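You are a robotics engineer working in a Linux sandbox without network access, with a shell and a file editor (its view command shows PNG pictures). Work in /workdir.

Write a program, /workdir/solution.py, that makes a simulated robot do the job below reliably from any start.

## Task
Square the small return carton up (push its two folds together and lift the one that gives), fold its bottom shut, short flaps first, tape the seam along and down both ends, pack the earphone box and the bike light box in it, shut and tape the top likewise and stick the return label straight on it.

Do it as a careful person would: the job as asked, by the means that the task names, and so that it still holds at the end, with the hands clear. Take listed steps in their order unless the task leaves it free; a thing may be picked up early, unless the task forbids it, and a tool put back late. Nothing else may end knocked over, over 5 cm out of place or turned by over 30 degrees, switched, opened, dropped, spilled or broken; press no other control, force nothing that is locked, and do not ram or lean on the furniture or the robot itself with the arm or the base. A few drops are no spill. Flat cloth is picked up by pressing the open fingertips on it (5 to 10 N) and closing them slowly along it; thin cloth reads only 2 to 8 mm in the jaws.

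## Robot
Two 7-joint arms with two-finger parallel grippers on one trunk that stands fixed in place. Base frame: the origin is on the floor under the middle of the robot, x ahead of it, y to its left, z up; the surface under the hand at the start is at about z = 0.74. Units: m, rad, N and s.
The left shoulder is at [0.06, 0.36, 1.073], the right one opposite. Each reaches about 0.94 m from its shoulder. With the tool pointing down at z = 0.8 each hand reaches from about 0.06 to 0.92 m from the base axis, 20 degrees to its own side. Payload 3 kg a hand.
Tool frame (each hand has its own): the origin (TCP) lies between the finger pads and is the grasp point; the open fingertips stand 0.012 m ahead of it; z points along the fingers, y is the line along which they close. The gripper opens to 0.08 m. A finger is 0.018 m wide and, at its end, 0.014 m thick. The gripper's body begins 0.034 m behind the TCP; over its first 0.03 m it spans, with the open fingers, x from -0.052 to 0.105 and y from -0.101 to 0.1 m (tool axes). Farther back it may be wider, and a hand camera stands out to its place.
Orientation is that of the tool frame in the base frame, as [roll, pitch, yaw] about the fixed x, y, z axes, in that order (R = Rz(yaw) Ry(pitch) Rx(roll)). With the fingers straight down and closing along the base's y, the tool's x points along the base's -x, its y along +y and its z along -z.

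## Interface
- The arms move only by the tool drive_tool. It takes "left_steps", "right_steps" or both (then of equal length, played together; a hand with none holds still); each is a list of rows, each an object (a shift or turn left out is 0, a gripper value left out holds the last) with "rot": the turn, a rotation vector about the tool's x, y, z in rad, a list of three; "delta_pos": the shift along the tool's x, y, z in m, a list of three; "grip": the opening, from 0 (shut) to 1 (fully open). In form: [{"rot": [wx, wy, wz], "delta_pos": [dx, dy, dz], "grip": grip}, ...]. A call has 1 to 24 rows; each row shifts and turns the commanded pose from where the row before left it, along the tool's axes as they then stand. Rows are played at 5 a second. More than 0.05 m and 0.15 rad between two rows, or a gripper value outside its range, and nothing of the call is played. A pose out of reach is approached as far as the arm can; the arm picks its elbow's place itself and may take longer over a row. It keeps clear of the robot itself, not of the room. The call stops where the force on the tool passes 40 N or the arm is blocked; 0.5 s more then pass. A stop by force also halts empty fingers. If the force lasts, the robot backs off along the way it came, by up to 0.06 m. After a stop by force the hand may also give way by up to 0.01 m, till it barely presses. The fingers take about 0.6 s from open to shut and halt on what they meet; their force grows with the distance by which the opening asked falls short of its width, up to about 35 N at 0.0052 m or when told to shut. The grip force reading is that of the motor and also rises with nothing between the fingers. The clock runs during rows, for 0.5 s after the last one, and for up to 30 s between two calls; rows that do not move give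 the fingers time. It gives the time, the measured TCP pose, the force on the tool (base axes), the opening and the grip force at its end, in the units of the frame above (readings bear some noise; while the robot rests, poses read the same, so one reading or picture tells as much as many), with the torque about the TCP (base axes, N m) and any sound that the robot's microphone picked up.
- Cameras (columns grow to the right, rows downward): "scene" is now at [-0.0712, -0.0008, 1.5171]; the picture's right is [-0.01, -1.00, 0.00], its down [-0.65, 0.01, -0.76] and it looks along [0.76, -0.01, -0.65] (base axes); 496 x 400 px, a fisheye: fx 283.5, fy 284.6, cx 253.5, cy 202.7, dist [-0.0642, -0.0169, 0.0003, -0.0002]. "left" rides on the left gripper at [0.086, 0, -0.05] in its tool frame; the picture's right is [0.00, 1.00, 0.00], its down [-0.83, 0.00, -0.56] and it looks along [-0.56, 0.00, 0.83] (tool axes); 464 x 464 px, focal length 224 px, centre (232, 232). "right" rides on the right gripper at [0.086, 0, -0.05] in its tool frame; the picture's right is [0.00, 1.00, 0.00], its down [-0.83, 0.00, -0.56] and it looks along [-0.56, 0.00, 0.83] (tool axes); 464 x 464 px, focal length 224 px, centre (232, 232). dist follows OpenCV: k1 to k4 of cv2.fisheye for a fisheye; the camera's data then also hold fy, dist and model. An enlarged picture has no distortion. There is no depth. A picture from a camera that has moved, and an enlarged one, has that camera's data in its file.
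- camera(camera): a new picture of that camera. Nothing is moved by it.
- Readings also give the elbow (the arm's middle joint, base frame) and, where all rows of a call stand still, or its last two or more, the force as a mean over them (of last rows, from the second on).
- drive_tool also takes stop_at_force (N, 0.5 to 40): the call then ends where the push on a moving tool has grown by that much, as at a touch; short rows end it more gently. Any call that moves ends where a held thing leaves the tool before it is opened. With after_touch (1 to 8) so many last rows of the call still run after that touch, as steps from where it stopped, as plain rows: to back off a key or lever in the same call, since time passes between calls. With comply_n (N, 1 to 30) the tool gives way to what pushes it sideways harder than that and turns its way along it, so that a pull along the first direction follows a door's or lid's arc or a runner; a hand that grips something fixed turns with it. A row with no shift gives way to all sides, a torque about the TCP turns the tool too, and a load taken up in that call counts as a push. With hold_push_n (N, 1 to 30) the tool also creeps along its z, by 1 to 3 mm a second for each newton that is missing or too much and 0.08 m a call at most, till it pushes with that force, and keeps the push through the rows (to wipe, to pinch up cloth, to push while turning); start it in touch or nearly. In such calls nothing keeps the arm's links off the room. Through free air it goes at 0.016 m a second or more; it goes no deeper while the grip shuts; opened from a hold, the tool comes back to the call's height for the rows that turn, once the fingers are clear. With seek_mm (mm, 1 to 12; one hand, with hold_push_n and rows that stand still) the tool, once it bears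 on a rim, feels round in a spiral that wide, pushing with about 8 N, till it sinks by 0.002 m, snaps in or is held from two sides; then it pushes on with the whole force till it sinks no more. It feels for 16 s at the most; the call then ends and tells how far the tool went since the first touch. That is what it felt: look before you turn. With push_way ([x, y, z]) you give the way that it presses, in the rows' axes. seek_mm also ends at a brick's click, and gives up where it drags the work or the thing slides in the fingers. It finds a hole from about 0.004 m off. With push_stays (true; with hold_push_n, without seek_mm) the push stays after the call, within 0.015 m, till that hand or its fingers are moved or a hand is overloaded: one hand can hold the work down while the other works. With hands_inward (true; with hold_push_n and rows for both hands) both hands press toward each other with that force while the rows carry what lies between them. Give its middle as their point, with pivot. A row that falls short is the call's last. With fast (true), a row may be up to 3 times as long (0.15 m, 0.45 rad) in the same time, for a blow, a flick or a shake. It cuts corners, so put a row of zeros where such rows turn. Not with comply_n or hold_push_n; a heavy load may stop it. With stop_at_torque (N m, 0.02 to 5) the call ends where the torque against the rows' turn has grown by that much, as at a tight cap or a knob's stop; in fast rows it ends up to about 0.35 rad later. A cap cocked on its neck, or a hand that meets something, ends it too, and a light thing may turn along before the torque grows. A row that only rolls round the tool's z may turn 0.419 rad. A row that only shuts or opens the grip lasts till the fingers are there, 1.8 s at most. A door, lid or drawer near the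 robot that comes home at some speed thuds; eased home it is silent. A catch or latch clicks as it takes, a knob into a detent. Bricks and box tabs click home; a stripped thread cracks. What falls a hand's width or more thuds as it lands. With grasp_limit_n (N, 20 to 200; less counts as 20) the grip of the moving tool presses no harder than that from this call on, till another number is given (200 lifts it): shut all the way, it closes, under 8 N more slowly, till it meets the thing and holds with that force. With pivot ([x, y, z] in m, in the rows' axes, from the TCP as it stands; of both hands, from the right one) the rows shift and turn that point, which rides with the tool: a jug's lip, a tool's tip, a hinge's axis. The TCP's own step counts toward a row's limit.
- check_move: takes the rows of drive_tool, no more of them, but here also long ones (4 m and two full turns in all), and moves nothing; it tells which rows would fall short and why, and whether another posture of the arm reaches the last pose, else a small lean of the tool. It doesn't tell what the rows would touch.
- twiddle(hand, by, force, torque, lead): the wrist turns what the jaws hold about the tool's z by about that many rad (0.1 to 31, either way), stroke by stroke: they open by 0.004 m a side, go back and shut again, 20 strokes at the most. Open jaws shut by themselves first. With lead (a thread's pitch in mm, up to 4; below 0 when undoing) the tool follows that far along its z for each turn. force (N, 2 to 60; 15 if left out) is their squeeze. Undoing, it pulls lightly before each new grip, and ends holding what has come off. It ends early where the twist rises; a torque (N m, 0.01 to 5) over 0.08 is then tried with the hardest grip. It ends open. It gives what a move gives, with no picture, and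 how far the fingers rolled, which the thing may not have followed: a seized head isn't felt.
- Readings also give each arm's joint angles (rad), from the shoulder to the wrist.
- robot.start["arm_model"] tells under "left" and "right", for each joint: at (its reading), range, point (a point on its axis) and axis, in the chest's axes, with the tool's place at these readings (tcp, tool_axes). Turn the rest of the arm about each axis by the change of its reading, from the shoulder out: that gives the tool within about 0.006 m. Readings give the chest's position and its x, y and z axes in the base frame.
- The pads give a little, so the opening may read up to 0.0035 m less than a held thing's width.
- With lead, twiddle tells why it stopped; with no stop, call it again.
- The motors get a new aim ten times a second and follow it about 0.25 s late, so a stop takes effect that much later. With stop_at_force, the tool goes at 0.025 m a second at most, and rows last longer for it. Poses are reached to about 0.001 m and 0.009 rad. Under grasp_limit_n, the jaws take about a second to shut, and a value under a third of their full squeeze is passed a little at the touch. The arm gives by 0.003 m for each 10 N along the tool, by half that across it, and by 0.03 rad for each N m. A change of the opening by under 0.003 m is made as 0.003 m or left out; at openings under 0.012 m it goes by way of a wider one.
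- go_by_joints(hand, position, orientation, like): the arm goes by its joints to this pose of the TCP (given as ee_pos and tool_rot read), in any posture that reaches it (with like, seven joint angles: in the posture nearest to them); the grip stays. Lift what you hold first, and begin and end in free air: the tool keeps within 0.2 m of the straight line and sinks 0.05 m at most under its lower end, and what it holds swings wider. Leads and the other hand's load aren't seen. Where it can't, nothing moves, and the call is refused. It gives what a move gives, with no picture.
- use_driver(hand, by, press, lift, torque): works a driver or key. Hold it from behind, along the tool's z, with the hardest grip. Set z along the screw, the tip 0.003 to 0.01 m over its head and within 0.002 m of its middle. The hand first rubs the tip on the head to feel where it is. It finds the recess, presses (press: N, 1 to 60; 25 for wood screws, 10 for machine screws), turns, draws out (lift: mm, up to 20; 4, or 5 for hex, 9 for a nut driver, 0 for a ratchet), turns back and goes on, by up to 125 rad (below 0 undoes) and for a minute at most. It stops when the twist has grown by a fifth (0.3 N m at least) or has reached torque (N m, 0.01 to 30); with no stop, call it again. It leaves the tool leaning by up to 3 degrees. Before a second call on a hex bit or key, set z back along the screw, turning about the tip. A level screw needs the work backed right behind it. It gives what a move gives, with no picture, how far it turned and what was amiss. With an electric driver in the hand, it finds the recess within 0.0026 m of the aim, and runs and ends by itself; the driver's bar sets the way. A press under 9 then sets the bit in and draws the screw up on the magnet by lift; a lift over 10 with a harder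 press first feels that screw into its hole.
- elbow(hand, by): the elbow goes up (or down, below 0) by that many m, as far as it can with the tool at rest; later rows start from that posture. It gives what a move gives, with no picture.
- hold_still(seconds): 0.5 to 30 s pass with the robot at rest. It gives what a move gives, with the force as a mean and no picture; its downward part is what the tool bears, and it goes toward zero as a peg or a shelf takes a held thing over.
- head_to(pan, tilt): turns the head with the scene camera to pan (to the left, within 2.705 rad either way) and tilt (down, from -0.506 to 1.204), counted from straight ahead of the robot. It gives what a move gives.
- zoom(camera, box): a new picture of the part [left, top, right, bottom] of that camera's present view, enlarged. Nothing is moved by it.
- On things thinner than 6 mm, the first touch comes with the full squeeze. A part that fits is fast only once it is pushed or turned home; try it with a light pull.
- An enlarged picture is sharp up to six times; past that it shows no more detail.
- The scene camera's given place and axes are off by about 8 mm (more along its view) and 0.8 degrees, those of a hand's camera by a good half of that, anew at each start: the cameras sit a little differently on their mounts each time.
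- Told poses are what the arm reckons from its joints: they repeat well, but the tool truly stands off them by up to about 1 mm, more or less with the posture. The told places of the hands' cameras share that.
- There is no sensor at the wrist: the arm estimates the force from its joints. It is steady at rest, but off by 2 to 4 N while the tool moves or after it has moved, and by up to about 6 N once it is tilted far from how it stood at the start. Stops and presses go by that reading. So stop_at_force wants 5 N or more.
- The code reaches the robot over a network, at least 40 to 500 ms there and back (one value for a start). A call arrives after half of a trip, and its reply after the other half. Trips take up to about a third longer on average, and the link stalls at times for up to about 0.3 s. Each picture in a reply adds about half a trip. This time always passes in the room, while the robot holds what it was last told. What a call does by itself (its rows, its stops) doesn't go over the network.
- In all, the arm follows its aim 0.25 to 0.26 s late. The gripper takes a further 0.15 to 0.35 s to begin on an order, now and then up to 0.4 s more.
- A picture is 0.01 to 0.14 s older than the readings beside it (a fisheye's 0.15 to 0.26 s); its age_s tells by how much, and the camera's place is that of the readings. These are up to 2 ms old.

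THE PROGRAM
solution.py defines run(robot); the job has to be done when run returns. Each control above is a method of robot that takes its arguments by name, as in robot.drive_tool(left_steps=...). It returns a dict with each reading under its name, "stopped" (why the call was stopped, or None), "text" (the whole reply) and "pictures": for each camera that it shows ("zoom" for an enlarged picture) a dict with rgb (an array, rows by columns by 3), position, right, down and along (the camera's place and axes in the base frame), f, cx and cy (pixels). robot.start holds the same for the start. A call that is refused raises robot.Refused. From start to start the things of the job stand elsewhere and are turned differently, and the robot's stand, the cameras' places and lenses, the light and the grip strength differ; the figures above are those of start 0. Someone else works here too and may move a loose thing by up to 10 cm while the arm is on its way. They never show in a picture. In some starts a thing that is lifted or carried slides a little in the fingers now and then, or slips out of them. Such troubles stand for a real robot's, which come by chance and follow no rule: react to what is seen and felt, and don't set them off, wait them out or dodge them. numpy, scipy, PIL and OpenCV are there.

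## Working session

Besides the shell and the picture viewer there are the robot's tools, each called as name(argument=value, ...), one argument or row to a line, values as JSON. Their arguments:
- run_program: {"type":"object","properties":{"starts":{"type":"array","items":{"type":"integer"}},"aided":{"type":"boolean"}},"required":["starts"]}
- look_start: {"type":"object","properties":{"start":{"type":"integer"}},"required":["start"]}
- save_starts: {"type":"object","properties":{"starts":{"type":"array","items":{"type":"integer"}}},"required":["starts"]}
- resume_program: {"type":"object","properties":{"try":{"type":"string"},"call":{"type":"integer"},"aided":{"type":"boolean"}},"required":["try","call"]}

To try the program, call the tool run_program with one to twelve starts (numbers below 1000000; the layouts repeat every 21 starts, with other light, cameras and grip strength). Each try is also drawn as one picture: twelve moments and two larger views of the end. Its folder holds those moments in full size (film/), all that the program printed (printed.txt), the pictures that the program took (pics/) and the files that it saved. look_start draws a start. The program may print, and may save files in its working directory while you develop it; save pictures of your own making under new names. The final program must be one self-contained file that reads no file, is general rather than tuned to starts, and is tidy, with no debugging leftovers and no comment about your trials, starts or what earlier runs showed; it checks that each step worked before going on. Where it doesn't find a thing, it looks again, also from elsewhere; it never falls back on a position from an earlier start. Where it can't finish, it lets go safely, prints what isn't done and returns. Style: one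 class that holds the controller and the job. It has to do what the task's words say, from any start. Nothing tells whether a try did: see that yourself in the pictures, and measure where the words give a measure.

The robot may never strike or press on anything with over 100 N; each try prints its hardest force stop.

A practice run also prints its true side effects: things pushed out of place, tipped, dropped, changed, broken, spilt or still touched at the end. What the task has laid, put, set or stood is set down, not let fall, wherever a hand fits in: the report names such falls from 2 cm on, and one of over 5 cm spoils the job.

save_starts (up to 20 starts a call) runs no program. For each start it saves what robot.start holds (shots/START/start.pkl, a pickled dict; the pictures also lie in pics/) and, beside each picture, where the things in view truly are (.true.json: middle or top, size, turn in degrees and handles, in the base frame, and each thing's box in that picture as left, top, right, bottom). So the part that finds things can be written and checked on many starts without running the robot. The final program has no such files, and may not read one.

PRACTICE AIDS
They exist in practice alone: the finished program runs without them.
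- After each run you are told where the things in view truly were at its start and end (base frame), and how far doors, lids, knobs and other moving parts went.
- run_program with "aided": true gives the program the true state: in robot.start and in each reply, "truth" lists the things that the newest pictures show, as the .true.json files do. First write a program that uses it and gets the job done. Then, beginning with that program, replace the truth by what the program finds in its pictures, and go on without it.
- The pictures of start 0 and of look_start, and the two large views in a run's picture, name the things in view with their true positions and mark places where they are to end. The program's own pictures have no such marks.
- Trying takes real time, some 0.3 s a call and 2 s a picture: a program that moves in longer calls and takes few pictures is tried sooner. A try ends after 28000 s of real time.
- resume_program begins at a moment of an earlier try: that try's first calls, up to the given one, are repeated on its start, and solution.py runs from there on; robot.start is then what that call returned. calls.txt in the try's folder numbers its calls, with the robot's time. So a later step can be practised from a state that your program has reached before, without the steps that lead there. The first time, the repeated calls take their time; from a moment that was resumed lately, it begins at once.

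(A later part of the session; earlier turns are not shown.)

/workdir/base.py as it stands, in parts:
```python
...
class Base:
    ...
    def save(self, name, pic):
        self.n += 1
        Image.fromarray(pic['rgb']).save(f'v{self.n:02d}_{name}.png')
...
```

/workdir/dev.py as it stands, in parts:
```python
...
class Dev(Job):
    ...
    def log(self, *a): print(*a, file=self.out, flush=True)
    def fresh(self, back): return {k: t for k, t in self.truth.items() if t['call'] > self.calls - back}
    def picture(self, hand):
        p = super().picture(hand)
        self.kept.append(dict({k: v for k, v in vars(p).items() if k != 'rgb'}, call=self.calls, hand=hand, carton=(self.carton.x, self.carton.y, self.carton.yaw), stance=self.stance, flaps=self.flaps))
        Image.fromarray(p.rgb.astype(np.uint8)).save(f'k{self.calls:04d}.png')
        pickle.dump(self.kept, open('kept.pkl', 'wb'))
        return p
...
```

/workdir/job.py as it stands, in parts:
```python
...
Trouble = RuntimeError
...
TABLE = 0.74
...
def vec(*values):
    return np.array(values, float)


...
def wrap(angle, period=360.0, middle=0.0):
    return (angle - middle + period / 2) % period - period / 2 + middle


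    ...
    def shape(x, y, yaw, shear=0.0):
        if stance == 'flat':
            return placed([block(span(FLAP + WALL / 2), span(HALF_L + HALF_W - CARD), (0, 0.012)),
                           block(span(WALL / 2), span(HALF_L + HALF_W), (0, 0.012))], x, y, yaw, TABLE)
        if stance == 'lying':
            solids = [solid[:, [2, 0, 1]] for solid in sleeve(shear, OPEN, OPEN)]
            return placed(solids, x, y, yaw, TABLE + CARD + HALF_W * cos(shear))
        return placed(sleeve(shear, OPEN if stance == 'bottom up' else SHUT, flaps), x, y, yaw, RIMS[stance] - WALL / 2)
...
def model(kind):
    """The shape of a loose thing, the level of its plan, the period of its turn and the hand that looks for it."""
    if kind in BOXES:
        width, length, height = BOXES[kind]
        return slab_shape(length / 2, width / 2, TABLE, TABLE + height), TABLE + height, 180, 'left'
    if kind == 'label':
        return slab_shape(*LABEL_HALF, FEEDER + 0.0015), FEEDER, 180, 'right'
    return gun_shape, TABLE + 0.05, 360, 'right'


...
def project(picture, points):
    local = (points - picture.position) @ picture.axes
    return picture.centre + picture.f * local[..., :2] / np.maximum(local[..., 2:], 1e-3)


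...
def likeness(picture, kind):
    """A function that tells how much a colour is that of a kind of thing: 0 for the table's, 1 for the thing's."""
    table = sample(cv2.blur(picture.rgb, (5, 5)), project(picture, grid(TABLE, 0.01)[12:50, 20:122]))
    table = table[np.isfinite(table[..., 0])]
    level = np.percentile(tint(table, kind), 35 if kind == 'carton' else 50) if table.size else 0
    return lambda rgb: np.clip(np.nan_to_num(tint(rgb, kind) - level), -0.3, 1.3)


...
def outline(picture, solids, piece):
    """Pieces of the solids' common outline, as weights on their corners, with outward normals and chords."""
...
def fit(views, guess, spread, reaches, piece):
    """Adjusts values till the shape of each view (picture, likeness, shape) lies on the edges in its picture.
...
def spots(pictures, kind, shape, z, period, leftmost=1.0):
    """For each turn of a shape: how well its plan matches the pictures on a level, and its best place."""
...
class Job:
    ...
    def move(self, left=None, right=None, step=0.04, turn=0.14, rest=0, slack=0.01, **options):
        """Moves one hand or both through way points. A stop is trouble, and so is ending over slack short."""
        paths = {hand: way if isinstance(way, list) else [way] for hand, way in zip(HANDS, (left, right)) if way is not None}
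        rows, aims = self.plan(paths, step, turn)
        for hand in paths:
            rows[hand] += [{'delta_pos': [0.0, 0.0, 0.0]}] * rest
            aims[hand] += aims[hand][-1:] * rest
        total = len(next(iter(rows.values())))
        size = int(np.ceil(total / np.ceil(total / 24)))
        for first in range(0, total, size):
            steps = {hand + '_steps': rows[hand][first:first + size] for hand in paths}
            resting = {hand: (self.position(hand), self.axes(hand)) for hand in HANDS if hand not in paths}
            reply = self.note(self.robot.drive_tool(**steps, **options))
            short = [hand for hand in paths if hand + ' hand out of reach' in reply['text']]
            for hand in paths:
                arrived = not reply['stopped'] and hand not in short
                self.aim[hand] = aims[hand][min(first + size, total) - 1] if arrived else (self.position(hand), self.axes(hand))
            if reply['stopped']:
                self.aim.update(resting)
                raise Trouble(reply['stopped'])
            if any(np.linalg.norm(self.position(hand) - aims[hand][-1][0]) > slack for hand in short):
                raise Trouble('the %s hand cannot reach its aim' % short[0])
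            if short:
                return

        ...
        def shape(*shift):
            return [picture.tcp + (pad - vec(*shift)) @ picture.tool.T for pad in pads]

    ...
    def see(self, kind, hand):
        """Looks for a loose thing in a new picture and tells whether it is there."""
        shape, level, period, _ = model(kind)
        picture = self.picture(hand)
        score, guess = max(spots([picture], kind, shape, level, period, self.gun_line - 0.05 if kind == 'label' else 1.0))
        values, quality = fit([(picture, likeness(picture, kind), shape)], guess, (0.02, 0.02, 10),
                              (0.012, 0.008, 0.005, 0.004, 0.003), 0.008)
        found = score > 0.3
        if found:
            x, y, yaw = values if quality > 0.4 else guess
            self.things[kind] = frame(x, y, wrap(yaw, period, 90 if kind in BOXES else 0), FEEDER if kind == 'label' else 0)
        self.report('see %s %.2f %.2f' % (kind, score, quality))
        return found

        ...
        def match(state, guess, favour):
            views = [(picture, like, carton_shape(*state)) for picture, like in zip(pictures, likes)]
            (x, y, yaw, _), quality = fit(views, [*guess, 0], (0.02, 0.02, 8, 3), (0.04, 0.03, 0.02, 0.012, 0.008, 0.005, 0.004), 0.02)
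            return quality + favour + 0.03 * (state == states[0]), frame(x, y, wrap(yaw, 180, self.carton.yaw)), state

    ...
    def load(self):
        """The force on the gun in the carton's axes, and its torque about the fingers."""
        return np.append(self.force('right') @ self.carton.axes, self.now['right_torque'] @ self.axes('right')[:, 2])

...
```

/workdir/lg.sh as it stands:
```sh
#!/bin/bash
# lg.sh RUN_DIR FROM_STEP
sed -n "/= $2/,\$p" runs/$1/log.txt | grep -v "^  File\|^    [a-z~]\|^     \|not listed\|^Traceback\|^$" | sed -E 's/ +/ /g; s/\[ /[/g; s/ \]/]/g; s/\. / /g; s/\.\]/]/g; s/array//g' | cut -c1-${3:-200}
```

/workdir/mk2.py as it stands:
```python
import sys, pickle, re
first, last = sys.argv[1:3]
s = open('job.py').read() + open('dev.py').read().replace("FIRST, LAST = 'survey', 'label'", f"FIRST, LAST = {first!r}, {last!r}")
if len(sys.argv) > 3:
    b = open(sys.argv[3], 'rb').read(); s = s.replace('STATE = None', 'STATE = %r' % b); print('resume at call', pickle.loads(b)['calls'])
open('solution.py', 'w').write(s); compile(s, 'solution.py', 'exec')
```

run_program(
  starts=[0,13],
  aided=true,
)

```text
start 0: the program ran to its end; ended at 231 s after 107 calls; force stops 0; side effects: none; picture: runs/061_start0/film.png
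truly, at the start (base frame, m): small return carton middle [0.683, 0.001, 0.742], turned -75.0 degrees; earphone box middle [0.651, 0.232, 0.757], turned 72.0 degrees; small return carton inside top [0.643, -0.01, 0.818], turned -75.0 degrees; bike light box middle [0.826, 0.199, 0.76], turned 5.0 degrees; return label middle [0.702, -0.516, 0.815], turned -107.0 degrees; small return carton back bottom flap middle [0.638, -0.166, 0.751], turned to 0.0 degrees (shut 90.0, open 0.0); small return carton left bottom flap middle [0.595, 0.014, 0.748], turned to 0.0 degrees (shut 90.0, open 0.0); small return carton left wall middle [0.674, 0.035, 0.748], turned to 2.0 degrees (shut 90.0, open 0.0); small return carton back wall middle [0.721, -0.144, 0.751], turned to 178.0 degrees (shut 90.0, open 0.0); red tape gun middle [0.729, -0.347, 0.769], turned -7.0 degrees; small return carton front bottom flap middle [0.6, -0.021, 0.742], turned to 0.0 degrees (shut 90.0, open 0.0); small return carton left top flap middle [0.754, 0.056, 0.748], turned to 0.0 degrees (shut 90.0, open 0.0); small return carton front top flap middle [0.767, 0.023, 0.742], turned to 0.0 degrees (shut 90.0, open 0.0); small return carton back top flap middle [0.805, -0.122, 0.751], turned to 0.0 degrees (shut 90.0, open 0.0)
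truly, at the end (base frame, m): small return carton middle [0.672, 0.07, 0.864], turned 162.0 degrees; earphone box middle [0.629, 0.446, 0.757], turned -180.0 degrees; small return carton inside top [0.649, -0.003, 0.906], turned 162.0 degrees; bike light box middle [0.759, 0.445, 0.76], turned 0.0 degrees; return label middle [0.702, -0.516, 0.815], turned -107.0 degrees; small return carton back bottom flap middle [0.618, -0.073, 0.95], turned to 0.1 degrees (shut 90.0, open 0.0); small return carton front bottom flap middle [0.672, 0.07, 0.95], turned to 0.0 degrees (shut 90.0, open 0.0); small return carton right bottom flap middle [0.539, 0.033, 0.946], turned to -0.0 degrees (shut 90.0, open 0.0); small return carton back wall middle [0.618, -0.073, 0.864], turned to 93.0 degrees (shut 90.0, open 0.0); small return carton right wall middle [0.538, 0.033, 0.864], turned to 87.0 degrees (shut 90.0, open 0.0); small return carton left bottom flap middle [0.751, -0.036, 0.946], turned to 0.0 degrees (shut 90.0, open 0.0); small return carton left wall middle [0.751, -0.036, 0.864], turned to 87.0 degrees (shut 90.0, open 0.0); small return carton right top flap middle [0.539, 0.033, 0.782], turned to 0.0 degrees (shut 90.0, open 0.0); small return carton back top flap middle [0.618, -0.073, 0.778], turned to -0.1 degrees (shut 90.0, open 0.0); small return carton front top flap middle [0.672, 0.07, 0.778], turned to 0.3 degrees (shut 90.0, open 0.0)
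truly, parts that move: small return carton back bottom flap turns from 90 (shut) to 0 (open) degrees: 0 at the start, -2.2 to 0.1 on the way, 0.1 at the end; small return carton left bottom flap turns from 90 (shut) to 0 (open) degrees: 0 at the start, 0 to 0 on the way, 0 at the end; small return carton left wall turns from 90 (shut) to 0 (open) degrees: 2 at the start, 2 to 135 on the way, 87 at the end; small return carton back wall turns from 90 (shut) to 0 (open) degrees: 178 at the start, 45 to 178 on the way, 93 at the end; small return carton front bottom flap turns from 90 (shut) to 0 (open) degrees: 0 at the start, 0 to 0 on the way, 0 at the end; small return carton left top flap turns from 90 (shut) to 0 (open) degrees: 0 at the start, 0 to 0 on the way, -0 at the end; small return carton front top flap turns from 90 (shut) to 0 (open) degrees: 0 at the start, 0 to 0.3 on the way, 0.3 at the end; small return carton back top flap turns from 90 (shut) to 0 (open) degrees: 0 at the start, -0.1 to 0.1 on the way, -0.1 at the end
DONE up to stand

start 13: the program ran to its end; ended at 233 s after 127 calls; force stops 1, the hardest at 65 N; side effects: none; picture: runs/061_start13/film.png
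truly, at the start (base frame, m): earphone box middle [0.706, 0.36, 0.757], turned -84.0 degrees; small return carton inside top [0.644, 0.176, 0.818], turned -95.0 degrees; bike light box middle [0.847, 0.348, 0.76], turned 47.0 degrees; return label middle [0.693, -0.391, 0.815], turned -73.0 degrees; small return carton right wall middle [0.67, -0.013, 0.744], turned to 2.0 degrees (shut 90.0, open 0.0); small return carton right bottom flap middle [0.588, -0.005, 0.744], turned to -0.0 degrees (shut 90.0, open 0.0); small return carton back wall middle [0.673, 0.023, 0.751], turned to 178.0 degrees (shut 90.0, open 0.0); small return carton back bottom flap middle [0.587, 0.03, 0.751], turned to 0.0 degrees (shut 90.0, open 0.0); small return carton back top flap middle [0.759, 0.015, 0.751], turned to 0.0 degrees (shut 90.0, open 0.0); label feeder middle [0.725, -0.381, 0.777], turned -73.0 degrees; red tape gun middle [0.878, -0.22, 0.769], turned 1.0 degrees; small return carton left bottom flap middle [0.607, 0.214, 0.748], turned to 0.0 degrees (shut 90.0, open 0.0); small return carton front bottom flap middle [0.6, 0.179, 0.742], turned to 0.0 degrees (shut 90.0, open 0.0); small return carton left wall middle [0.689, 0.207, 0.748], turned to 2.0 degrees (shut 90.0, open 0.0); small return carton front top flap middle [0.772, 0.165, 0.742], turned to 0.0 degrees (shut 90.0, open 0.0)
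truly, at the end (base frame, m): small return carton middle [0.673, 0.074, 0.864], turned 162.0 degrees; earphone box middle [0.631, 0.446, 0.757], turned 0.0 degrees; small return carton inside top [0.649, 0.001, 0.906], turned 162.0 degrees; bike light box middle [0.761, 0.447, 0.76], turned 0.0 degrees; return label middle [0.693, -0.391, 0.815], turned -73.0 degrees; small return carton back bottom flap middle [0.618, -0.07, 0.95], turned to -0.2 degrees (shut 90.0, open 0.0); small return carton front bottom flap middle [0.673, 0.074, 0.95], turned to 0.0 degrees (shut 90.0, open 0.0); small return carton right bottom flap middle [0.539, 0.036, 0.946], turned to 0.0 degrees (shut 90.0, open 0.0); small return carton back wall middle [0.618, -0.07, 0.864], turned to 92.8 degrees (shut 90.0, open 0.0); small return carton right wall middle [0.539, 0.036, 0.864], turned to 87.2 degrees (shut 90.0, open 0.0); small return carton left bottom flap middle [0.752, -0.033, 0.946], turned to 0.0 degrees (shut 90.0, open 0.0); small return carton right top flap middle [0.539, 0.036, 0.782], turned to 0.0 degrees (shut 90.0, open 0.0); small return carton left wall middle [0.752, -0.033, 0.864], turned to 87.2 degrees (shut 90.0, open 0.0); small return carton back top flap middle [0.618, -0.07, 0.778], turned to -0.0 degrees (shut 90.0, open 0.0); small return carton front top flap middle [0.672, 0.074, 0.778], turned to 0.3 degrees (shut 90.0, open 0.0)
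truly, parts that move: small return carton right wall turns from 90 (shut) to 0 (open) degrees: 2 at the start, 2 to 92.6 on the way, 87.2 at the end; small return carton right bottom flap turns from 90 (shut) to 0 (open) degrees: -0 at the start, -0 to -0 on the way, 0 at the end; small return carton back wall turns from 90 (shut) to 0 (open) degrees: 178 at the start, 45 to 178 on the way, 92.8 at the end; small return carton back bottom flap turns from 90 (shut) to 0 (open) degrees: 0 at the start, -2.2 to 0.1 on the way, -0.2 at the end; small return carton back top flap turns from 90 (shut) to 0 (open) degrees: 0 at the start, 0 to 0.1 on the way, -0 at the end; small return carton left bottom flap turns from 90 (shut) to 0 (open) degrees: 0 at the start, 0 to 0 on the way, 0 at the end; small return carton front bottom flap turns from 90 (shut) to 0 (open) degrees: 0 at the start, 0 to 0 on the way, 0 at the end; small return carton left wall turns from 90 (shut) to 0 (open) degrees: 2 at the start, 2 to 135 on the way, 87.2 at the end
Mishap: stopped in row 7 (left hand): the held thing left the tool; the commanded pose is now the measured one
While letting go: stopped in row 3 (left hand): the force on the tool passed its limit at 65 N (the readings are from after the stop); the commanded pose is now the measured one
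DONE up to stand
```

```bash
cd /workdir; ./lg.sh 061_start0 survey; echo; ./lg.sh 061_start13 survey
```

```text
===== survey call 0 clock 0.0
[2 #2] pads left [-6.6 1.7 -2.1] 0.82:
[2 #3] pads right [2 0.3 -11.3] 0.73:
[10 #9] match 0.82 ('flat', (0, 0, 0, 0)):
[10 #9] found carton: (0.705 -0.074 14.3) | | back wall [0.721, -0.144, 0.751] 14.5
[14 #12] mounts [-0.08 -0.02 -0.63 -0.03 -0.08 -0.55] 0.75:
[20 #15] see tape gun 0.60 0.98: (0.727 -0.346 -6.0)
[23 #17] see label 0.82 0.79: (0.701 -0.516 -17.2) d[1.4 0.3] 0.2 tilt 0 z 0.815
[28 #20] see earphone box 0.67 1.00: (0.651 0.234 162.3) d[-0.3 -1.9] -0.3 tilt 0 z 0.757
[31 #22] see bike light box 0.55 0.32: (0.794 0.200 95.0) d[32 -1] 0.0 tilt 0 z 0.76
elbow (-0.3851, 13)
===== clear call 23 clock 32.9
[34 #25] see earphone box 0.67 1.00: (0.651 0.234 162.3) d[-0.3 -1.8] -0.3 tilt 0 z 0.757
 > move_box #25
[42 #28] see earphone box 0.84 1.00: (0.650 0.232 162.1) d[1.3 -0.3] -0.1 tilt 0 z 0.757
[48 #30] gripped earphone box: l e[-0.4 0.3 -0.8] F[2 0 1] w53.0 grip 0.1 17.6
[65 #39] see earphone box 0.61 1.00: (0.629 0.449 90.2) d[0.2 -3.2] -0.2 tilt 0 z 0.757
[67 #41] see bike light box 0.55 0.38: (0.794 0.204 95.0) d[32 -5] 0.0 tilt 0 z 0.76
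 > move_box #41
[74 #44] see bike light box 0.72 1.00: (0.828 0.198 94.9) d[-1.7 0.7] 0.1 tilt 0 z 0.76
[76 #46] see bike light box 0.76 1.00: (0.827 0.199 95.0) d[-0.7 0.4] 0.0 tilt 0 z 0.76
[82 #48] gripped bike light box: l e[-0.1 0.1 -0.4] F[1 0 -0] w46.0 grip 0.1 19.9
[97 #57] see bike light box 0.50 0.34: (0.730 0.444 95.0) d[29 1] -5.0 tilt 0 z 0.76
elbow (-0.3851, 48)
===== square call 58 clock 99.1
[102 #61] match 0.82 ('flat', (0, 0, 0, 0)):
[102 #61] found carton: (0.705 -0.073 14.9) | | back wall [0.721, -0.144, 0.751] 14.5
 > slide_flat #61
[121 #69] match 0.86 ('flat', (0, 0, 0, 0)):
[121 #69] found carton: (0.656 0.033 0.6) | | back wall [0.655, -0.041, 0.751] -0.0
 > push_folds_together #69
[131 #72] squeezed: l e[0.9 8.4 0.3] F[1 19 3] w54.6 r e[1.7 -8.7 -0.1] F[-1 -20 2] w54.6
[143 #76] pinned: l e[-0.4 -0.9 -0.7] F[0 2 -0] w54.6 r e[1 0.8 3.8] F[-2 -2 7] w54.6
[154 #79] overbent: r e[1.4 1.2 2.9] F[0 -2 6] w54.6
[190 #89] match 0.98 ('lying', (0, 0, 0, 0)):
[190 #89] found carton: (0.655 0.106 0.4) | lw=92.6 | back wall [0.655, 0.108, 0.895] -0.0
elbow (-0.4081, 84)
===== stand call 90 clock 192.9
 > lift_tube #90
[204 #95] pinched: l e[-0 -0.1 -0.2] F[1 1 0] w79.6 r e[0.1 0.4 -0] F[-0 3 2] w3.1
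[228 #106] match 0.98 ('bottom up', (0, 0, 0, 0)):
[228 #106] found carton: (0.646 -0.001 -17.7) | lw=87 | d[-0.8 -0.3] -0.4
elbow (-0.4121, 101)
END 230.8 10.17427364

===== survey call 0 clock 0.0
[2 #2] pads left [-3.3 0.5 -6.6] 0.82:
[2 #3] pads right [1.4 1.1 -2.4] 0.82:
[8 #8] match 0.87 ('flat', (0, 0, 0, 0)):
[8 #8] found carton: (0.682 0.097 -4.8) | | back wall [0.673, 0.023, 0.751] -5.1
[10 #11] mounts [0.11 0.61 -0.12 0.16 -0.11 -0.78] 0.82:
[17 #15] see tape gun 0.57 0.93: (0.875 -0.217 1.2)
[19 #17] see label 0.79 0.69: (0.693 -0.389 17.8) d[-0 -1.8] -0.8 tilt 0 z 0.815
[24 #20] see earphone box 0.65 1.00: (0.704 0.360 5.5) d[1.9 -0.4] 0.5 tilt 0 z 0.757
[26 #22] see bike light box 0.60 0.72: (0.843 0.349 137.8) d[3.8 -0.8] -0.8 tilt 0 z 0.76
elbow (-0.3799, 13)
===== clear call 23 clock 27.9
[29 #25] see earphone box 0.65 1.00: (0.704 0.360 5.5) d[1.9 -0.4] 0.5 tilt 0 z 0.757
 > move_box #25
[36 #28] see earphone box 0.83 1.00: (0.705 0.359 6.5) d[1.3 1.1] -0.5 tilt 0 z 0.757
[40 #30] gripped earphone box: l e[0.1 -0.8 1.1] F[-2 0 1] w53.0 grip 0.0 18.0
[54 #39] see earphone box 0.63 1.00: (0.628 0.448 89.9) d[3 -1.9] 0.1 tilt 0 z 0.757
[56 #41] see bike light box 0.62 0.74: (0.843 0.349 137.7) d[4.4 -1.1] -0.7 tilt 0 z 0.76
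 > move_box #41
[62 #44] see bike light box 0.76 1.00: (0.847 0.347 137.3) d[0.2 1.5] -0.3 tilt 0 z 0.76
[67 #46] gripped bike light box: l e[0.6 -1.5 1] F[-1 0 0] w45.5 grip 0.0 17.4
 !! 49 stopped in row 7 (left hand): the held thing left the tool; the commanded pose is now the measured one
 !! MISHAP stopped in row 7 (left hand): the held thing left the tool; the commanded pose is now the measured one ['move_box', '<lambda>', 'put_box_aside', 'go', 'move']
 !! 51 stopped in row 3 (left hand): the force on the tool passed its limit at 65 N (the readings are from after the stop); the commanded pose is now the measured one
[84 #57] see bike light box 0.57 0.32: (0.758 0.412 105.0) d[33 6] -2.0 tilt 0 z 0.76
 > move_box #58
[91 #61] see bike light box 0.80 1.00: (0.792 0.417 103.7) d[-0.6 1.4] -0.7 tilt 0 z 0.76
[92 #63] see bike light box 0.84 1.00: (0.791 0.416 103.7) d[0.3 1.9] -0.7 tilt 0 z 0.76
[97 #65] gripped bike light box: l e[-0 -0.1 -0.3] F[-1 -1 2] w45.1 grip 0.0 17.9
[110 #75] see bike light box 0.53 0.94: (0.757 0.449 90.5) d[3.6 -1.6] -0.5 tilt 0 z 0.76
elbow (-0.3841, 50)
===== square call 77 clock 112.7
[116 #81] match 0.96 ('flat', (0, 0, 0, 0)):
[116 #81] found carton: (0.679 0.098 -4.5) | | back wall [0.673, 0.023, 0.751] -5.1
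 > slide_flat #81
[134 #90] match 0.95 ('flat', (0, 0, 0, 0)):
[134 #90] found carton: (0.657 0.103 -0.3) | | back wall [0.656, 0.028, 0.751] -0.6
 > push_folds_together #90
[143 #93] squeezed: l e[0.2 8.1 0.2] F[-1 16 0] w56.1 r e[0.5 -8.6 -0.9] F[-3 -17 0] w54.6
[154 #97] pinned: l e[0.1 -0.2 0.4] F[0 3 -1] w56.1 r e[0.2 -0.3 4] F[-1 -2 8] w54.6
[164 #100] overbent: r e[-0.3 -1 3] F[-1 -1 9] w54.6
[198 #109] match 0.88 ('lying', (0, 0, 0, 0)):
[198 #109] found carton: (0.654 0.106 0.3) | lw=92.6 | back wall [0.654, 0.108, 0.895] -0.0
elbow (-0.3828, 78)
===== stand call 110 clock 199.8
 > lift_tube #110
[209 #115] pinched: l e[-0.3 0 -0.3] F[-1 0 1] w80.1 r e[-0.7 -0.5 0.1] F[-1 2 -2] w3.3
[231 #126] match 0.98 ('bottom up', (0, 0, 0, 0)):
[231 #126] found carton: (0.645 0.003 -17.5) | lw=87.2 | d[0.9 -0.9] -0.6
elbow (-0.41, 121)
END 233.3 10.565549009
```

```bash
cd /workdir && awk '/^### 49 /,/^### 54 /' runs/061_start13/text.txt | grep -v "joint\|elbow\|right_\|chest\|head pan" | cut -c1-200; python3 - <<'EOF'
from PIL import Image
ims=[Image.open(f'/workdir/runs/061_start0/k{k:04d}.png') for k in (22,57)]+[Image.open(f'/workdir/runs/061_start13/k{k:04d}.png') for k in (57,)]
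W=Image.new('RGB',(464*3,464))
for i,m in enumerate(ims): W.paste(m,(464*i,0))
W.save('/workdir/tmp/a.png')
EOF
```

```text
### 49 drive_tool {'left_steps': 7} 
 clock: 71.2
left_ee_pos: [0.7604, 0.4427, 0.82]
left_tool_rot: [3.138, 0.066, 1.571]
left_ft_force: [-0.2, -0.6, 0.7]
left_torque: [0.08, -0.24, -0.16]
left_grip_width: 0.0222
left_finger_force: 0.0
stopped in row 7 (left hand): the held thing left the tool; the commanded pose is now the measured one
### 50 drive_tool {'left_steps': 2} 
 clock: 72.2
left_ee_pos: [0.7601, 0.4453, 0.8027]
left_tool_rot: [-3.138, 0.066, 1.571]
left_ft_force: [0.5, -0.8, 1.7]
left_torque: [0.19, -0.21, -0.02]
left_grip_width: 0.0
left_finger_force: 17.7
### 51 drive_tool {'left_steps': 3} 
 clock: 73.4
left_ee_pos: [0.7614, 0.4453, 0.7911]
left_tool_rot: [3.138, 0.063, 1.571]
left_ft_force: [-3.6, 1.2, 3.7]
left_torque: [0.01, -0.29, 0.06]
left_grip_width: 0.0
left_finger_force: 18.6
stops so far: 1, the hardest at 65 N
stopped in row 3 (left hand): the force on the tool passed its limit at 65 N (the readings are from after the stop); the commanded pose is now the measured one
### 52 drive_tool {'left_steps': 1} 
 clock: 75.0
left_ee_pos: [0.7615, 0.4453, 0.7915]
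left_tool_rot: [3.138, 0.063, 1.571]
left_ft_force: [-0.6, 1.6, 0.8]
left_mean force: [-0.94, 0.99, 0.53]
left_torque: [0.0, -0.06, -0.02]
left_grip_width: 0.0299
left_finger_force: 0.0
stops so far: 1, the hardest at 65 N
### 53 drive_tool {'left_steps': 12} 
 clock: 78.1
left_ee_pos: [0.7617, 0.4495, 1.059]
left_tool_rot: [3.14, 0.063, 1.571]
left_ft_force: [-2.4, -0.4, -1.1]
left_torque: [0.24, -0.29, 0.07]
left_grip_width: 0.0299
left_finger_force: 0.1
stops so far: 1, the hardest at 65 N
```

View /workdir/tmp/a.png

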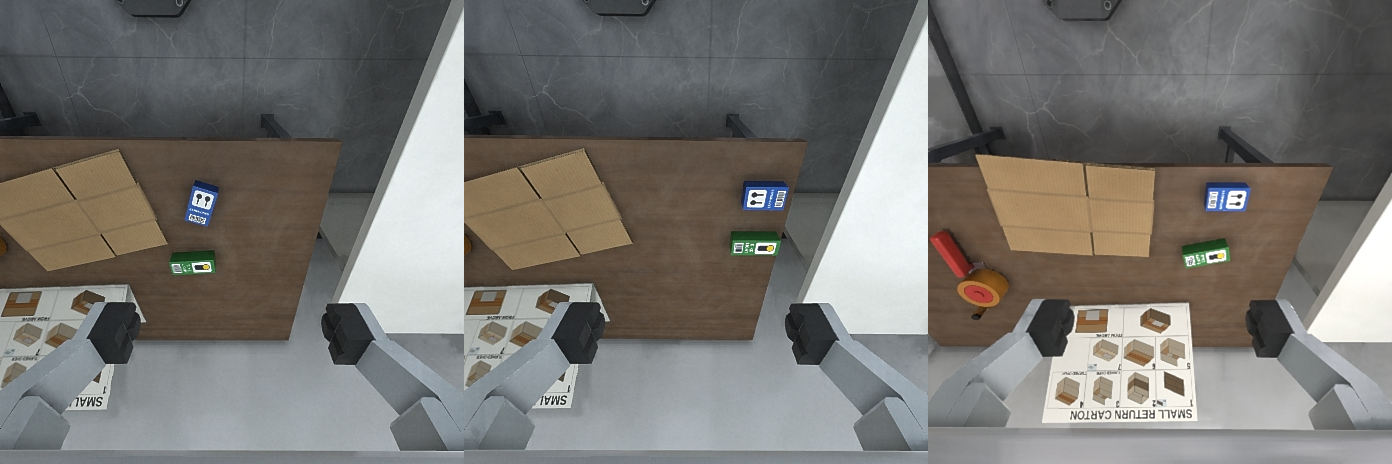

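```bash
cd /workdir && python3 - <<'EOF'
s=open('job.py').read()
s=s.replace("""            if reply['stopped']:
                self.aim.update(resting)
                raise Trouble(reply['stopped'])
            if any(""","""            if reply['stopped']:
                self.aim.update(resting)
                if 'left the tool' in reply['stopped']:
                    self.carried = None
                raise Trouble(reply['stopped'])
            if any(""")
s=s.replace("TABLE, TABLE + height), TABLE + height, 180, 'left'","TABLE, TABLE + height), TABLE + height / 2, 180, 'left'")
s=s.replace("""guess, (0.02, 0.02, 10),
                              (0.012, 0.008, 0.005, 0.004, 0.003), 0.008)""","""guess, (0.02, 0.02, 10),
                              (0.018, 0.012, 0.008, 0.005, 0.004, 0.003), 0.008)""")
open('job.py','w').write(s)
s=open('dev.py').read()
s=s.replace("stance=self.stance, flaps=self.flaps))","stance=self.stance, flaps=self.flaps, truth=self.fresh(1)))")
open('dev.py','w').write(s)
EOF
cat > kp.py <<'EOF'
# offline access to pictures kept by dev runs
import sys; sys.path.insert(0,'/workdir')
from job import *
import pickle, glob, re, os
from PIL import Image
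np.set_printoptions(precision=1,suppress=True,linewidth=200)
def kept(run):
    out={}
    for k in pickle.load(open(f'/workdir/runs/{run}/kept.pkl','rb')):
        out[k['call']]=SimpleNamespace(**k,file=f'/workdir/runs/{run}/k{k["call"]:04d}.png')
    return out
def ld(p): p.rgb=np.asarray(Image.open(p.file).convert('RGB'),np.float32); return p
def draw(p,solids,box=None,k=2):
    im=cv2.resize(p.rgb,None,fx=k,fy=k,interpolation=cv2.INTER_CUBIC); im=(255*(np.clip(im,0,255)/255.)**.7).astype(np.uint8)
    if solids:
        w,n,c=outline(p,solids,.003); uv=(project(p,w@np.vstack(solids))+.5)*k-.5
        for u,v in uv: cv2.circle(im,(int(round(u)),int(round(v))),0,(0,255,255),-1)
    return im if box is None else im[box[1]*k:box[3]*k,box[0]*k:box[2]*k]
def sheet(ims,cols,name='/workdir/tmp/a.png'):
    h=max(i.shape[0] for i in ims); w=max(i.shape[1] for i in ims); rows=-(-len(ims)//cols); W=np.zeros((rows*h,cols*w,3),np.uint8)
    for n,i in enumerate(ims): W[n//cols*h:n//cols*h+i.shape[0],n%cols*w:n%cols*w+i.shape[1]]=i[...,:3]
    Image.fromarray(W).save(name)
def sees(run):
    for l in open(f'/workdir/runs/{run}/log.txt'):
        m=re.match(r'\[\d+ #(\d+)\] see ([a-z ]+) ([\d.-]+) ([\d.]+): \((\S+) (\S+) (\S+)\) d\[\s*(\S+)\s+(\S+?)\s*\] (\S+)',l)
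        if m: g=m.groups(); yield int(g[0]),g[1],vec(float(g[4])+float(g[7])/1e3,float(g[5])+float(g[8])/1e3,float(g[6])+float(g[9]))
EOF
cat > tmp/s1.py <<'EOF'
import sys; sys.path.insert(0,'/workdir')
from kp import *
for run in sys.argv[1:]:
    K=kept(run)
    for call,kind,t in sees(run):
        p=ld(K[call]); shape,level,period,_=model(kind)
        score,guess=max(spots([p],kind,shape,level,period,-.3 if kind=='label' else 1))
        v,q=fit([(p,likeness(p,kind),shape)],guess,(.02,.02,10),(0.018, 0.012, 0.008, 0.005, 0.004, 0.003),.008)
        print(run,call,kind,'%.2f %.2f'%(score,q),(guess[:2]-t[:2])*1e3,(v[:2]-t[:2])*1e3,'%.1f'%wrap(v[2]-t[2],180))
EOF
python3 tmp/s1.py 061_start0 061_start13
```

```text
061_start0 17 label 0.82 0.79 [ 3.6 -0.3] [-1.8 -0.6] -0.2
061_start0 20 earphone box 0.64 1.00 [-0.7  3.9] [0.6 1.8] 0.3
061_start0 22 bike light box 0.57 0.80 [-16.   1.] [0.5 2.4] -0.6
061_start0 25 earphone box 0.63 1.00 [-0.7  3.8] [0.6 1.6] 0.3
061_start0 28 earphone box 0.77 1.00 [-13.3   4.3] [-1.6  0.6] 0.1
061_start0 39 earphone box 0.54 1.00 [0.8 2.2] [-0.3  3.5] 0.3
061_start0 41 bike light box 0.56 0.74 [-16.   1.] [0.9 2.5] -0.2
061_start0 44 bike light box 0.58 1.00 [3.7 1.3] [ 1.4 -0.4] -0.1
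061_start0 46 bike light box 0.62 1.00 [-0.3  0.6] [ 0.4 -0.8] -0.0
061_start0 57 bike light box 0.50 0.88 [-13.   3.] [-1.   3.7] 0.6
061_start13 17 label 0.79 0.69 [5.  2.8] [0.  1.6] 0.8
061_start13 20 earphone box 0.61 1.00 [-7.9  0.4] [-1.8  0.8] -0.4
061_start13 22 bike light box 0.56 0.72 [-8.8 -0.2] [-3.6  0.6] 0.7
061_start13 25 earphone box 0.61 1.00 [-7.9  0.4] [-1.8  0.8] -0.4
061_start13 28 earphone box 0.74 1.00 [-12.3  -4.1] [-1.6 -1.2] 0.5
061_start13 39 earphone box 0.58 1.00 [-1.   5.9] [-3.   1.8] -0.1
061_start13 41 bike light box 0.58 0.74 [-13.4   0.1] [-4.8  1.2] 0.7
061_start13 44 bike light box 0.69 1.00 [ 2.8 -4.5] [-0.4 -2. ] 0.3
061_start13 57 bike light box 0.59 0.86 [-17.  -2.] [-3.7  1.6] 0.9
061_start13 61 bike light box 0.67 1.00 [2.6 1.6] [ 0.2 -1.8] 0.6
061_start13 63 bike light box 0.75 1.00 [-1.3 -1.9] [-0.6 -1.9] 0.7
061_start13 75 bike light box 0.53 0.96 [-14.6   0.6] [-3.2  1.2] 0.5
```

```bash
cd /workdir && python3 mk2.py survey label
```

```text
(no output)
```

run_program(
  starts=[0,18],
  aided=true,
)

```text
start 0: the program ran to its end; ended at 1188 s after 510 calls; force stops 0; side effects: none; picture: runs/062_start0/film.png
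truly, at the start (base frame, m): small return carton middle [0.683, 0.001, 0.742], turned -75.0 degrees; earphone box middle [0.651, 0.232, 0.757], turned 72.0 degrees; small return carton inside top [0.643, -0.01, 0.818], turned -75.0 degrees; bike light box middle [0.826, 0.199, 0.76], turned 5.0 degrees; return label middle [0.702, -0.516, 0.815], turned -107.0 degrees; small return carton back bottom flap middle [0.638, -0.166, 0.751], turned to 0.0 degrees (shut 90.0, open 0.0); small return carton left bottom flap middle [0.595, 0.014, 0.748], turned to 0.0 degrees (shut 90.0, open 0.0); small return carton left wall middle [0.674, 0.035, 0.748], turned to 2.0 degrees (shut 90.0, open 0.0); small return carton back wall middle [0.721, -0.144, 0.751], turned to 178.0 degrees (shut 90.0, open 0.0); red tape gun middle [0.729, -0.347, 0.769], turned -7.0 degrees; small return carton front bottom flap middle [0.6, -0.021, 0.742], turned to 0.0 degrees (shut 90.0, open 0.0); small return carton left top flap middle [0.754, 0.056, 0.748], turned to 0.0 degrees (shut 90.0, open 0.0); small return carton front top flap middle [0.767, 0.023, 0.742], turned to 0.0 degrees (shut 90.0, open 0.0); small return carton back top flap middle [0.805, -0.122, 0.751], turned to 0.0 degrees (shut 90.0, open 0.0)
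truly, at the end (base frame, m): small return carton middle [0.664, 0.07, 0.79], turned -20.0 degrees; return label middle [0.65, 0.032, 0.84], turned -110.0 degrees; small return carton back top flap middle [0.627, -0.04, 0.838], turned to 89.9 degrees (shut 90.0, open 0.0); small return carton left top flap middle [0.57, 0.022, 0.834], turned to 89.9 degrees (shut 90.0, open 0.0); small return carton front top flap middle [0.651, 0.034, 0.838], turned to 90.2 degrees (shut 90.0, open 0.0); small return carton back wall middle [0.614, -0.076, 0.79], turned to 90.8 degrees (shut 90.0, open 0.0)
truly, parts that move: small return carton back bottom flap turns from 90 (shut) to 0 (open) degrees: 0 at the start, -2.2 to 90.2 on the way, 90 at the end; small return carton left bottom flap turns from 90 (shut) to 0 (open) degrees: 0 at the start, 0 to 118.6 on the way, 89.7 at the end; small return carton left wall turns from 90 (shut) to 0 (open) degrees: 2 at the start, 2 to 135 on the way, 89.2 at the end; small return carton back wall turns from 90 (shut) to 0 (open) degrees: 178 at the start, 45 to 178 on the way, 90.8 at the end; small return carton front bottom flap turns from 90 (shut) to 0 (open) degrees: 0 at the start, 0 to 90.2 on the way, 90 at the end; small return carton left top flap turns from 90 (shut) to 0 (open) degrees: 0 at the start, 0 to 112.9 on the way, 89.9 at the end; small return carton front top flap turns from 90 (shut) to 0 (open) degrees: 0 at the start, -52.8 to 90.3 on the way, 90.2 at the end; small return carton back top flap turns from 90 (shut) to 0 (open) degrees: 0 at the start, -52.1 to 90 on the way, 89.9 at the end
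Mishap: stopped in row 10 (right hand): the held thing left the tool; the commanded pose is now the measured one
Mishap: stopped in row 15 (right hand): the held thing left the tool; the commanded pose is now the measured one
Mishap: stopped in row 10 (right hand): the held thing left the tool; the commanded pose is now the measured one
Mishap: the right hand cannot reach its aim
Mishap: the right hand cannot reach its aim
Mishap: the right hand cannot reach its aim
The tape gun may not be quite in its place.
DONE up to label

start 18: the program ran to its end; ended at 942 s after 462 calls; force stops 0; side effects: none; picture: runs/062_start18/film.png
truly, at the start (base frame, m): earphone box middle [0.728, 0.218, 0.757], turned -105.0 degrees; small return carton inside top [0.68, 0.041, 0.818], turned -103.0 degrees; bike light box middle [0.814, 0.446, 0.76], turned -121.0 degrees; return label middle [0.693, -0.46, 0.815], turned -100.0 degrees; small return carton right bottom flap middle [0.601, -0.131, 0.744], turned to -0.0 degrees (shut 90.0, open 0.0); red tape gun middle [0.792, -0.294, 0.769], turned 5.0 degrees; small return carton back wall middle [0.689, -0.115, 0.751], turned to 178.0 degrees (shut 90.0, open 0.0); small return carton back bottom flap middle [0.605, -0.096, 0.751], turned to 0.0 degrees (shut 90.0, open 0.0); label feeder middle [0.726, -0.466, 0.777], turned -100.0 degrees; small return carton back top flap middle [0.773, -0.133, 0.751], turned to 0.0 degrees (shut 90.0, open 0.0); small return carton left bottom flap middle [0.649, 0.084, 0.748], turned to 0.0 degrees (shut 90.0, open 0.0); small return carton front bottom flap middle [0.637, 0.051, 0.742], turned to 0.0 degrees (shut 90.0, open 0.0); small return carton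 left wall middle [0.729, 0.066, 0.748], turned to 2.0 degrees (shut 90.0, open 0.0); small return carton left top flap middle [0.81, 0.048, 0.748], turned to 0.0 degrees (shut 90.0, open 0.0)
truly, at the end (base frame, m): small return carton middle [0.669, 0.074, 0.79], turned -20.0 degrees; return label middle [0.655, 0.037, 0.84], turned -110.0 degrees; small return carton left top flap middle [0.576, 0.028, 0.834], turned to 89.8 degrees (shut 90.0, open 0.0); small return carton back top flap middle [0.634, -0.036, 0.838], turned to 90.1 degrees (shut 90.0, open 0.0); small return carton front top flap middle [0.656, 0.038, 0.838], turned to 89.9 degrees (shut 90.0, open 0.0)
truly, parts that move: small return carton right bottom flap turns from 90 (shut) to 0 (open) degrees: -0 at the start, -0 to 119.3 on the way, 89.7 at the end; small return carton back wall turns from 90 (shut) to 0 (open) degrees: 178 at the start, 45 to 178 on the way, 92.1 at the end; small return carton back bottom flap turns from 90 (shut) to 0 (open) degrees: 0 at the start, -3 to 90.3 on the way, 90 at the end; small return carton back top flap turns from 90 (shut) to 0 (open) degrees: 0 at the start, -52.1 to 90.3 on the way, 90.1 at the end; small return carton left bottom flap turns from 90 (shut) to 0 (open) degrees: 0 at the start, 0 to 120.6 on the way, 89.7 at the end; small return carton front bottom flap turns from 90 (shut) to 0 (open) degrees: 0 at the start, -2.3 to 90.2 on the way, 90 at the end; small return carton left wall turns from 90 (shut) to 0 (open) degrees: 2 at the start, 2 to 135 on the way, 87.9 at the end; small return carton left top flap turns from 90 (shut) to 0 (open) degrees: 0 at the start, -0.2 to 114.9 on the way, 89.8 at the end
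DONE up to label
```

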